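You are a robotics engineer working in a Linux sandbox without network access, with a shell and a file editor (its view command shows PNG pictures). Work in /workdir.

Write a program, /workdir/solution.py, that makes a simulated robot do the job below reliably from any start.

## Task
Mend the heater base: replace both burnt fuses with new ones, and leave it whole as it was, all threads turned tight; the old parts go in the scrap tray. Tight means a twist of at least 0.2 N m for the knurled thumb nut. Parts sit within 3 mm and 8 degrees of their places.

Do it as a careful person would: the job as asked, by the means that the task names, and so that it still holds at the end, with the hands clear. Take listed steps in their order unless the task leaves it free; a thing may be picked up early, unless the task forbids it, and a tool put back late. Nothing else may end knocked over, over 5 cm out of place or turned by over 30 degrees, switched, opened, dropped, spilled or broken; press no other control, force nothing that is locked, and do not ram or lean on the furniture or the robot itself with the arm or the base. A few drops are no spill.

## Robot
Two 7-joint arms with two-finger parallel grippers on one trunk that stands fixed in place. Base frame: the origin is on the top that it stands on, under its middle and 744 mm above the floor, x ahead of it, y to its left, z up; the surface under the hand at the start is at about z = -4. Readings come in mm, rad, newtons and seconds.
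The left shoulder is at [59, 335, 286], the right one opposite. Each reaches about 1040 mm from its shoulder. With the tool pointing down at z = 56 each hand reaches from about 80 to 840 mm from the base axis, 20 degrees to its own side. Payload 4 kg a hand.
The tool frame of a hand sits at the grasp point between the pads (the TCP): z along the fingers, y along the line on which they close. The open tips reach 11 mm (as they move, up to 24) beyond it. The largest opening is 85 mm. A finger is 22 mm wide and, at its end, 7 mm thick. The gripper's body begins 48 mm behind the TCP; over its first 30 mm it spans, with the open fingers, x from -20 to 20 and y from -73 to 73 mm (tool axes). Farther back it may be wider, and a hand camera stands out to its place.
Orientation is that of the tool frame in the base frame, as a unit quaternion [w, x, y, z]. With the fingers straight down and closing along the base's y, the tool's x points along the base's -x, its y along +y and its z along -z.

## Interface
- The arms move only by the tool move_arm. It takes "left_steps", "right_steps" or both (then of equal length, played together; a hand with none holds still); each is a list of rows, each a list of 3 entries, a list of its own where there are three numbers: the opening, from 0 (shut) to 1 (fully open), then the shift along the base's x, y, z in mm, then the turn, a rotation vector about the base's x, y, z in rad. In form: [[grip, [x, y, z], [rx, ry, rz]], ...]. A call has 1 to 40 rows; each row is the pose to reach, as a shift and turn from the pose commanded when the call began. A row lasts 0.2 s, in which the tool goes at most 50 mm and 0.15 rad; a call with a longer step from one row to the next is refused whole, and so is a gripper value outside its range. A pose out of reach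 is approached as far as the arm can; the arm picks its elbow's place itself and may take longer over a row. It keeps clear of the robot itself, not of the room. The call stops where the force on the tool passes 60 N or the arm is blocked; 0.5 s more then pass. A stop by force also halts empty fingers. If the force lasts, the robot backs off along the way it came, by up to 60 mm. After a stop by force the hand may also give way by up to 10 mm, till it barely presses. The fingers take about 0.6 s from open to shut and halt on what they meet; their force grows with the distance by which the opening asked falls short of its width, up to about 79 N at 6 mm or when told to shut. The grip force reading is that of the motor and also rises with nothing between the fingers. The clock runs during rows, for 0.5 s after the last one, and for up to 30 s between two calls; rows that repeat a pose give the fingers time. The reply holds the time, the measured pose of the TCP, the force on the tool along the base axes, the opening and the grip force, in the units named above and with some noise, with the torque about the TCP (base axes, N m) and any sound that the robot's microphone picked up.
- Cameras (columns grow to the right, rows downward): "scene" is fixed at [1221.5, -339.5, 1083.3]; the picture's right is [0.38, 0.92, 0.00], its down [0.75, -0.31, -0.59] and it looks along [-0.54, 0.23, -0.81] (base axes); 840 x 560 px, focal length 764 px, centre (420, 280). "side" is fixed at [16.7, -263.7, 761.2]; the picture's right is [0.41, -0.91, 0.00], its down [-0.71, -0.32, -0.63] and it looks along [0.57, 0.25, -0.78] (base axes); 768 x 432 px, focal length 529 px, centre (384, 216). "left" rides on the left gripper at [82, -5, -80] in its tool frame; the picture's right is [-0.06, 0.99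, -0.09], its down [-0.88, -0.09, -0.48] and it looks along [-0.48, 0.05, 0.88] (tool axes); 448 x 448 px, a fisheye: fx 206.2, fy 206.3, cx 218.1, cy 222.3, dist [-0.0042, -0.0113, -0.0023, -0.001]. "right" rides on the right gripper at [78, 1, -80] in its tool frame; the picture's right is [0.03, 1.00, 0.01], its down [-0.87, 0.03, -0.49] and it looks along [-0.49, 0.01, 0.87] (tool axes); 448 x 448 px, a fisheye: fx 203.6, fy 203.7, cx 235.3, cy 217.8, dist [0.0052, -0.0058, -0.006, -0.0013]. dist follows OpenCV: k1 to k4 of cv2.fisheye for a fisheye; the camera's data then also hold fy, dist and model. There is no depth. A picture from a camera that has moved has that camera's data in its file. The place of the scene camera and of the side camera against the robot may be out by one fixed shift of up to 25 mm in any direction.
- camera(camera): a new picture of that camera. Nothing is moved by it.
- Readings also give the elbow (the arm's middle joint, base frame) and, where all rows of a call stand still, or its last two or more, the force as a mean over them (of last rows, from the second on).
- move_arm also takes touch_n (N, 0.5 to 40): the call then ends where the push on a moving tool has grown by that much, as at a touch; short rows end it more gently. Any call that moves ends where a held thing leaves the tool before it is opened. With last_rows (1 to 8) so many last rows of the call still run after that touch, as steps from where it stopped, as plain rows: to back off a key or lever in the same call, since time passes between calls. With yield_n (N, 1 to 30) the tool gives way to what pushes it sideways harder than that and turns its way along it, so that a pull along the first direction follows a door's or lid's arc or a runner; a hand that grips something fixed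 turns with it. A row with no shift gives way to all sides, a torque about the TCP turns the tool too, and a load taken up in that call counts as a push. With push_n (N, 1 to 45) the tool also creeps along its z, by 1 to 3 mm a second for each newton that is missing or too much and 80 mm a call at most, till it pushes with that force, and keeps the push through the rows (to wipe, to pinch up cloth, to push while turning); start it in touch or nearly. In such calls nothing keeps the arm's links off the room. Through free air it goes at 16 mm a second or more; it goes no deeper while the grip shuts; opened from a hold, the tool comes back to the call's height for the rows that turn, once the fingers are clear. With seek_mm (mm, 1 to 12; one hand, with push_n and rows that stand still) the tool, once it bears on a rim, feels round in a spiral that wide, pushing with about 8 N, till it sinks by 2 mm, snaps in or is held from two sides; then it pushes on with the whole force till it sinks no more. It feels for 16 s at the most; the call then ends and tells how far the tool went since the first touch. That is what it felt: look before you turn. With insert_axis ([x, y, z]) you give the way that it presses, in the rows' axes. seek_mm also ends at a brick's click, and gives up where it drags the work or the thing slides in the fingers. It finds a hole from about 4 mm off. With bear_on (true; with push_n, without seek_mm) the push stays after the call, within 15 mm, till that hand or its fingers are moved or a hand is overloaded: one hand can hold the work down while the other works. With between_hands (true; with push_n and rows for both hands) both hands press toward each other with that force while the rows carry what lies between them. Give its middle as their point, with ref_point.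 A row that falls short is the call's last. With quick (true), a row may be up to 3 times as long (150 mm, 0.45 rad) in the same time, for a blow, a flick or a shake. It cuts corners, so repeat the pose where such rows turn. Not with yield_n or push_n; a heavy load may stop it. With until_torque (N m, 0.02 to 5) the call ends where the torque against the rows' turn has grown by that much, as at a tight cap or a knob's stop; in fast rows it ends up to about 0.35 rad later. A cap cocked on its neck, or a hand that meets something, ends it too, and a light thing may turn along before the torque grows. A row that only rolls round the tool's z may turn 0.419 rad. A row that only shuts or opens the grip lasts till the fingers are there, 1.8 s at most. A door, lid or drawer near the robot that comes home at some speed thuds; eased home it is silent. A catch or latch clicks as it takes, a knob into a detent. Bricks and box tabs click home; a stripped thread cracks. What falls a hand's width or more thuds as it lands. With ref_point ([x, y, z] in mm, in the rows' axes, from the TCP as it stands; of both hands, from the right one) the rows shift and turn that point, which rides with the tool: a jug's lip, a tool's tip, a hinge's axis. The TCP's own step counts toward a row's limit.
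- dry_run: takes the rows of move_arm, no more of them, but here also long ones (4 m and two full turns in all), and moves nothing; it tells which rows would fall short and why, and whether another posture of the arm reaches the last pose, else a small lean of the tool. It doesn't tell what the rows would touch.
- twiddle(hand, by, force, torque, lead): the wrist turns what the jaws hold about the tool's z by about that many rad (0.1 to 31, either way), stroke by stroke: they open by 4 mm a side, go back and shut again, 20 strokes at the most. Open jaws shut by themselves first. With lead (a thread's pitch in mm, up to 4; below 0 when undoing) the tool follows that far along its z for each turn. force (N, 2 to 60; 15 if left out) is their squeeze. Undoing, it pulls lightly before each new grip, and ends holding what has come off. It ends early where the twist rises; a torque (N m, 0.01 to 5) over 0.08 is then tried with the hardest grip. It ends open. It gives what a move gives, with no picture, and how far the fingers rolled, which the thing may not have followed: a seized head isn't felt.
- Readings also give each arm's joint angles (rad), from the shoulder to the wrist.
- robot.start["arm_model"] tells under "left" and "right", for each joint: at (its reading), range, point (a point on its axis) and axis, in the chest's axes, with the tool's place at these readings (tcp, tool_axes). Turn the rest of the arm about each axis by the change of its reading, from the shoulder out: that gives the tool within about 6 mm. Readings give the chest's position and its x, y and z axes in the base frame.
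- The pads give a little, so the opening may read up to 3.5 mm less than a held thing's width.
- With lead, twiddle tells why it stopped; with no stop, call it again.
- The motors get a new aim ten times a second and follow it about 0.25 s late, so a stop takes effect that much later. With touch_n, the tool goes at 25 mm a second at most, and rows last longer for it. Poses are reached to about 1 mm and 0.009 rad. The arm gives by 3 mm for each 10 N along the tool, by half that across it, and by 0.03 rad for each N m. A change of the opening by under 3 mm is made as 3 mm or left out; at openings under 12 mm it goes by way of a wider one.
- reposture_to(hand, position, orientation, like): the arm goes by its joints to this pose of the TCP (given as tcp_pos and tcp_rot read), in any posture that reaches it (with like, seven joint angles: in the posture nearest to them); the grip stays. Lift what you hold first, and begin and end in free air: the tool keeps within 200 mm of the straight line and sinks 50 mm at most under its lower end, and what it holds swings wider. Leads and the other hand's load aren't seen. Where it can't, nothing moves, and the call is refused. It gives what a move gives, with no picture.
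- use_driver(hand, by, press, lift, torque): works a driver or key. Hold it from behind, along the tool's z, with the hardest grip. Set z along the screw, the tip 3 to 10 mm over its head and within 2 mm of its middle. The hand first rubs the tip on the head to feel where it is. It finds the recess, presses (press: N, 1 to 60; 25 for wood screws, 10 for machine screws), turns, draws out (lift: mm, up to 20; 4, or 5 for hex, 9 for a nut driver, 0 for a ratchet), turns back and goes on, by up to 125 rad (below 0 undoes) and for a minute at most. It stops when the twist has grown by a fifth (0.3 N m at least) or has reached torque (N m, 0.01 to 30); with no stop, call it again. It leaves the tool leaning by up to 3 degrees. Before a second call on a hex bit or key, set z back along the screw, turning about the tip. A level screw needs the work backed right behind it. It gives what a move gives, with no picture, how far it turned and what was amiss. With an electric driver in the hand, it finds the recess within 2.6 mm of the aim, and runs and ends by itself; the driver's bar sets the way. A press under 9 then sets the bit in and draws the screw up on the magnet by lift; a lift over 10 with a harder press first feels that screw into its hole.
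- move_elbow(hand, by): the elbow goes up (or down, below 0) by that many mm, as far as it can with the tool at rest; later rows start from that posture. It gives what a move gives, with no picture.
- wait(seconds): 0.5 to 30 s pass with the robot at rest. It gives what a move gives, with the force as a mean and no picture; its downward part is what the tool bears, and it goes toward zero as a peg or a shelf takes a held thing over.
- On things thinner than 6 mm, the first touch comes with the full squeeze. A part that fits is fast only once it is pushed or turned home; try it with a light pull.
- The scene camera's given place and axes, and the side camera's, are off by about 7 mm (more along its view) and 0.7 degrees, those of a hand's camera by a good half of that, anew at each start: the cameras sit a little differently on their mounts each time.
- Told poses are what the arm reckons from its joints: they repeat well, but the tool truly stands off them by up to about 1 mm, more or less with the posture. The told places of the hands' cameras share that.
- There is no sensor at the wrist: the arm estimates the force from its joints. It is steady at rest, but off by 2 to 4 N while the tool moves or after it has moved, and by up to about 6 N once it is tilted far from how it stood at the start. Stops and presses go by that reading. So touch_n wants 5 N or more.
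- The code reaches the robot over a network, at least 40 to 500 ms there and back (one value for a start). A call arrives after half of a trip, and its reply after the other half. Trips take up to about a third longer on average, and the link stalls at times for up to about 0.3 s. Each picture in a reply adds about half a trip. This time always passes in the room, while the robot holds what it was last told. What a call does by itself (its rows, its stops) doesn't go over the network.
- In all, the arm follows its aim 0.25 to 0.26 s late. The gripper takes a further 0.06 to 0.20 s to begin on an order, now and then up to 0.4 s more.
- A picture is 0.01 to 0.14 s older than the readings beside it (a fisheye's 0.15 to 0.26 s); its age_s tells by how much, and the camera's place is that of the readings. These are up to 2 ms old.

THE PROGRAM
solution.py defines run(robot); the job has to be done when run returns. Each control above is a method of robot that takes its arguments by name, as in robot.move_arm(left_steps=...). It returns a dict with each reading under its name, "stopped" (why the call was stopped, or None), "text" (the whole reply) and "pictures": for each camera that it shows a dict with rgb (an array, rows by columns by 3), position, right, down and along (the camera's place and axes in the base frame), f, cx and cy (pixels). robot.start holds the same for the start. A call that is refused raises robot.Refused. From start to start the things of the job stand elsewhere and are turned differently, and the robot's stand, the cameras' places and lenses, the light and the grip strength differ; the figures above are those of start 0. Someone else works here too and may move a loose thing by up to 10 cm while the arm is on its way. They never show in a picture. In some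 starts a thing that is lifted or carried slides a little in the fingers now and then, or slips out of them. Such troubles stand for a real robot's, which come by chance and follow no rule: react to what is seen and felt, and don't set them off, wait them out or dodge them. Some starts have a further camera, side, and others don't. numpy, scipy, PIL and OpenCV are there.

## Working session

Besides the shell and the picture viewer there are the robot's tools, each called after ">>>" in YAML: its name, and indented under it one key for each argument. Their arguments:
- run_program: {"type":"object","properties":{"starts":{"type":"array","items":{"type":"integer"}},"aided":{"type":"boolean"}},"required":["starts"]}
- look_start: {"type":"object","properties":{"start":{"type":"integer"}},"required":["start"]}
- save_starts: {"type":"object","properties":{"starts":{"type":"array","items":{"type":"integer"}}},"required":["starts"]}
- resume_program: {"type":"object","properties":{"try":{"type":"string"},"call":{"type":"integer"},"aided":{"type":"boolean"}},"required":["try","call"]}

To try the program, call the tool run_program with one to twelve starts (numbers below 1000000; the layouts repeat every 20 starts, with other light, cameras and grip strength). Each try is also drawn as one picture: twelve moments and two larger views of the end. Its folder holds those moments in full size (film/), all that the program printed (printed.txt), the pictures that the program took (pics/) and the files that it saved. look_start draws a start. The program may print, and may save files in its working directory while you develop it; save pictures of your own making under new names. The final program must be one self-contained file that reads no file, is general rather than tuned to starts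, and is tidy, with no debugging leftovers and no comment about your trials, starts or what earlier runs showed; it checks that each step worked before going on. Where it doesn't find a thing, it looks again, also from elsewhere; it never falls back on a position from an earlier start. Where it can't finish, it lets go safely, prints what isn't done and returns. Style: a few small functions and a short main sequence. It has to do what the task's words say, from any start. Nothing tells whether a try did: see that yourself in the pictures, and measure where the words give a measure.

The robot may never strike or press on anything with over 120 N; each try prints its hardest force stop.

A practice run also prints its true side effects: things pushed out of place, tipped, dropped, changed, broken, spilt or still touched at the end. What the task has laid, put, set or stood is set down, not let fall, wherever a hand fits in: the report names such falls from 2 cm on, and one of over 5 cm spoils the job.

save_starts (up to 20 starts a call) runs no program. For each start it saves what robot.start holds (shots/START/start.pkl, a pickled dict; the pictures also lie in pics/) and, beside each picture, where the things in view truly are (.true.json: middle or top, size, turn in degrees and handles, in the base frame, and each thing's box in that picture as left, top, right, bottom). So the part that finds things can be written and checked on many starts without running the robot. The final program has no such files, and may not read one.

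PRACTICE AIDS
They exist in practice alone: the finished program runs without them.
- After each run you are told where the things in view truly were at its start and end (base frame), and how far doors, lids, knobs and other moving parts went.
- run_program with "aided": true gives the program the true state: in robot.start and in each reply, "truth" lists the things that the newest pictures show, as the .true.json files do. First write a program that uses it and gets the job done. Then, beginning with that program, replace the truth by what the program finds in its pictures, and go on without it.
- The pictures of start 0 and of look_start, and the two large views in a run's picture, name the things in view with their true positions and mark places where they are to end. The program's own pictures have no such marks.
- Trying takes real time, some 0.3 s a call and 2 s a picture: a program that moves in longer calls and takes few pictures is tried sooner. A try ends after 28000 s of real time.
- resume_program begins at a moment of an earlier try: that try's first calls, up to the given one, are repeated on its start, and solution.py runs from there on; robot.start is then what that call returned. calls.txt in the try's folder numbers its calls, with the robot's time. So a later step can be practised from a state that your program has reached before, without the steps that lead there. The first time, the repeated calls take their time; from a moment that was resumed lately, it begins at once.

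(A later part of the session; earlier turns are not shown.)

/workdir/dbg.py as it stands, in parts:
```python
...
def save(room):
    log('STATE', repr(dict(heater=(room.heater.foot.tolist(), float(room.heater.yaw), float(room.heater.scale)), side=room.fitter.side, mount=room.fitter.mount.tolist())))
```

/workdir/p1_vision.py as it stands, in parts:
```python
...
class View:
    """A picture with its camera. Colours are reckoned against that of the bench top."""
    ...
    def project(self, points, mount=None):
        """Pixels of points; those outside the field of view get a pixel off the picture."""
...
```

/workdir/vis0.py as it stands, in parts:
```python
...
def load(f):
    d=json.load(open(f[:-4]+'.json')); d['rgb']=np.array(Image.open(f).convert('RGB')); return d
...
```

View /workdir/tmp/s141.png

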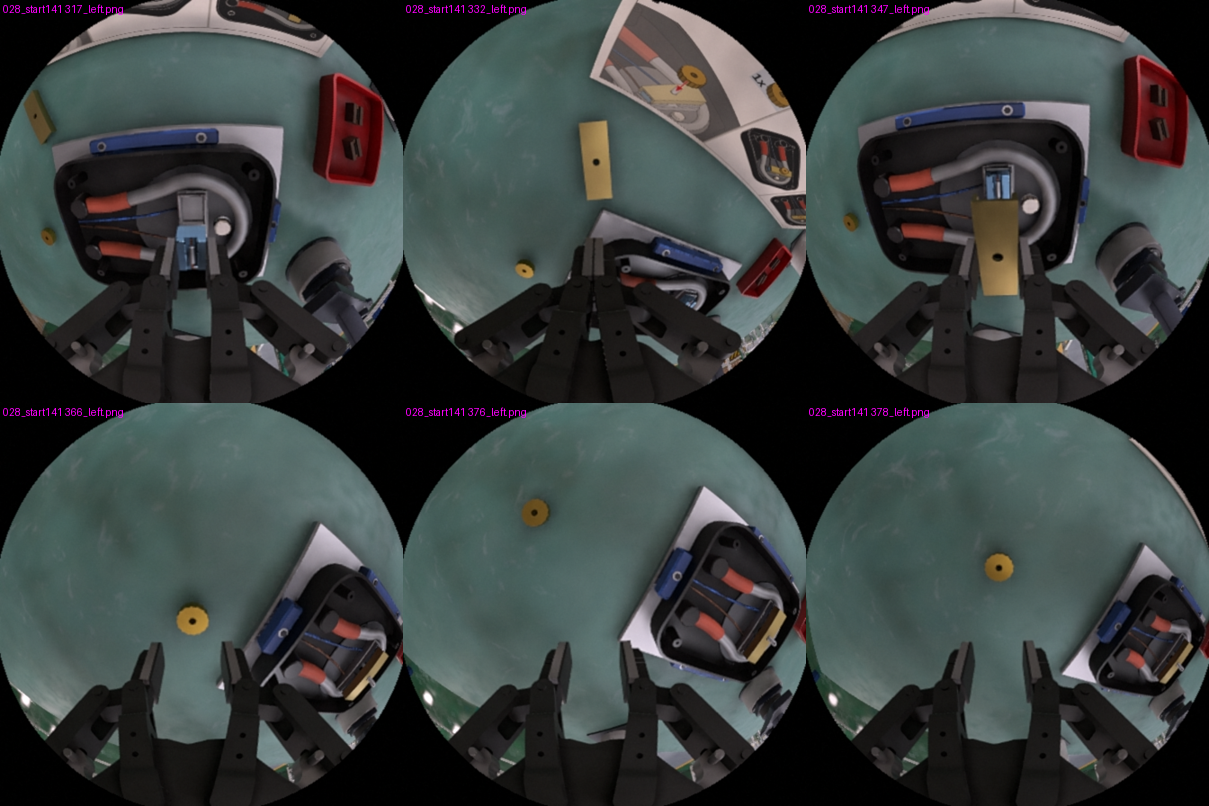

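```bash
cd /workdir && cat > t_crop.py <<'EOF'
exec(open('p1_vision.py').read())
import json
from PIL import Image
r='028_start141'; out=Image.new('RGB',(300*4,600))
for k,n in enumerate(['287_left','291_left','293_left','294_scene','295_side','300_left','302_left','305_left']):
    p=json.load(open('runs/%s/pics/%s.json'%(r,n))); im=Image.open('runs/%s/pics/%s.png'%(r,n)).convert('RGB'); p['rgb']=np.array(im)
    u,v=View(n.split('_')[1],p).project(np.array([222.,23,40])); out.paste(im.crop((u-50,v-50,u+50,v+50)).resize((300,300),Image.BICUBIC),(300*(k%4),300*(k//4)))
out.save('tmp/c141.png')
EOF
python3 t_crop.py; cmp solution.py runs/028_start141/solution.py && echo "solution.py = tested file"
```

```text
solution.py = tested file
```

View /workdir/tmp/c141.png

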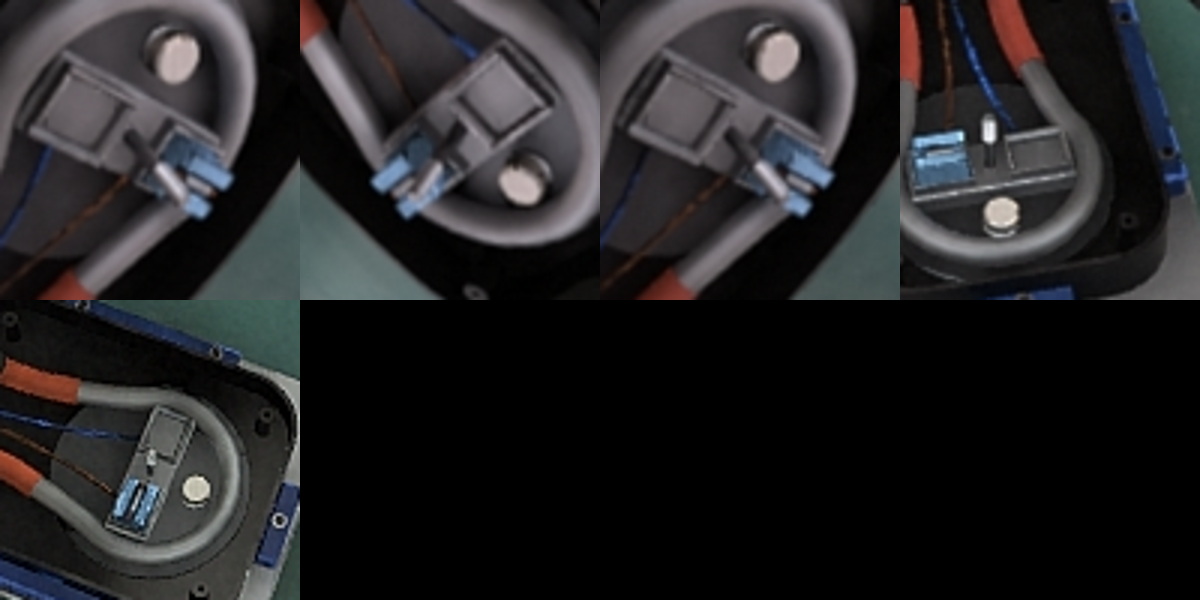

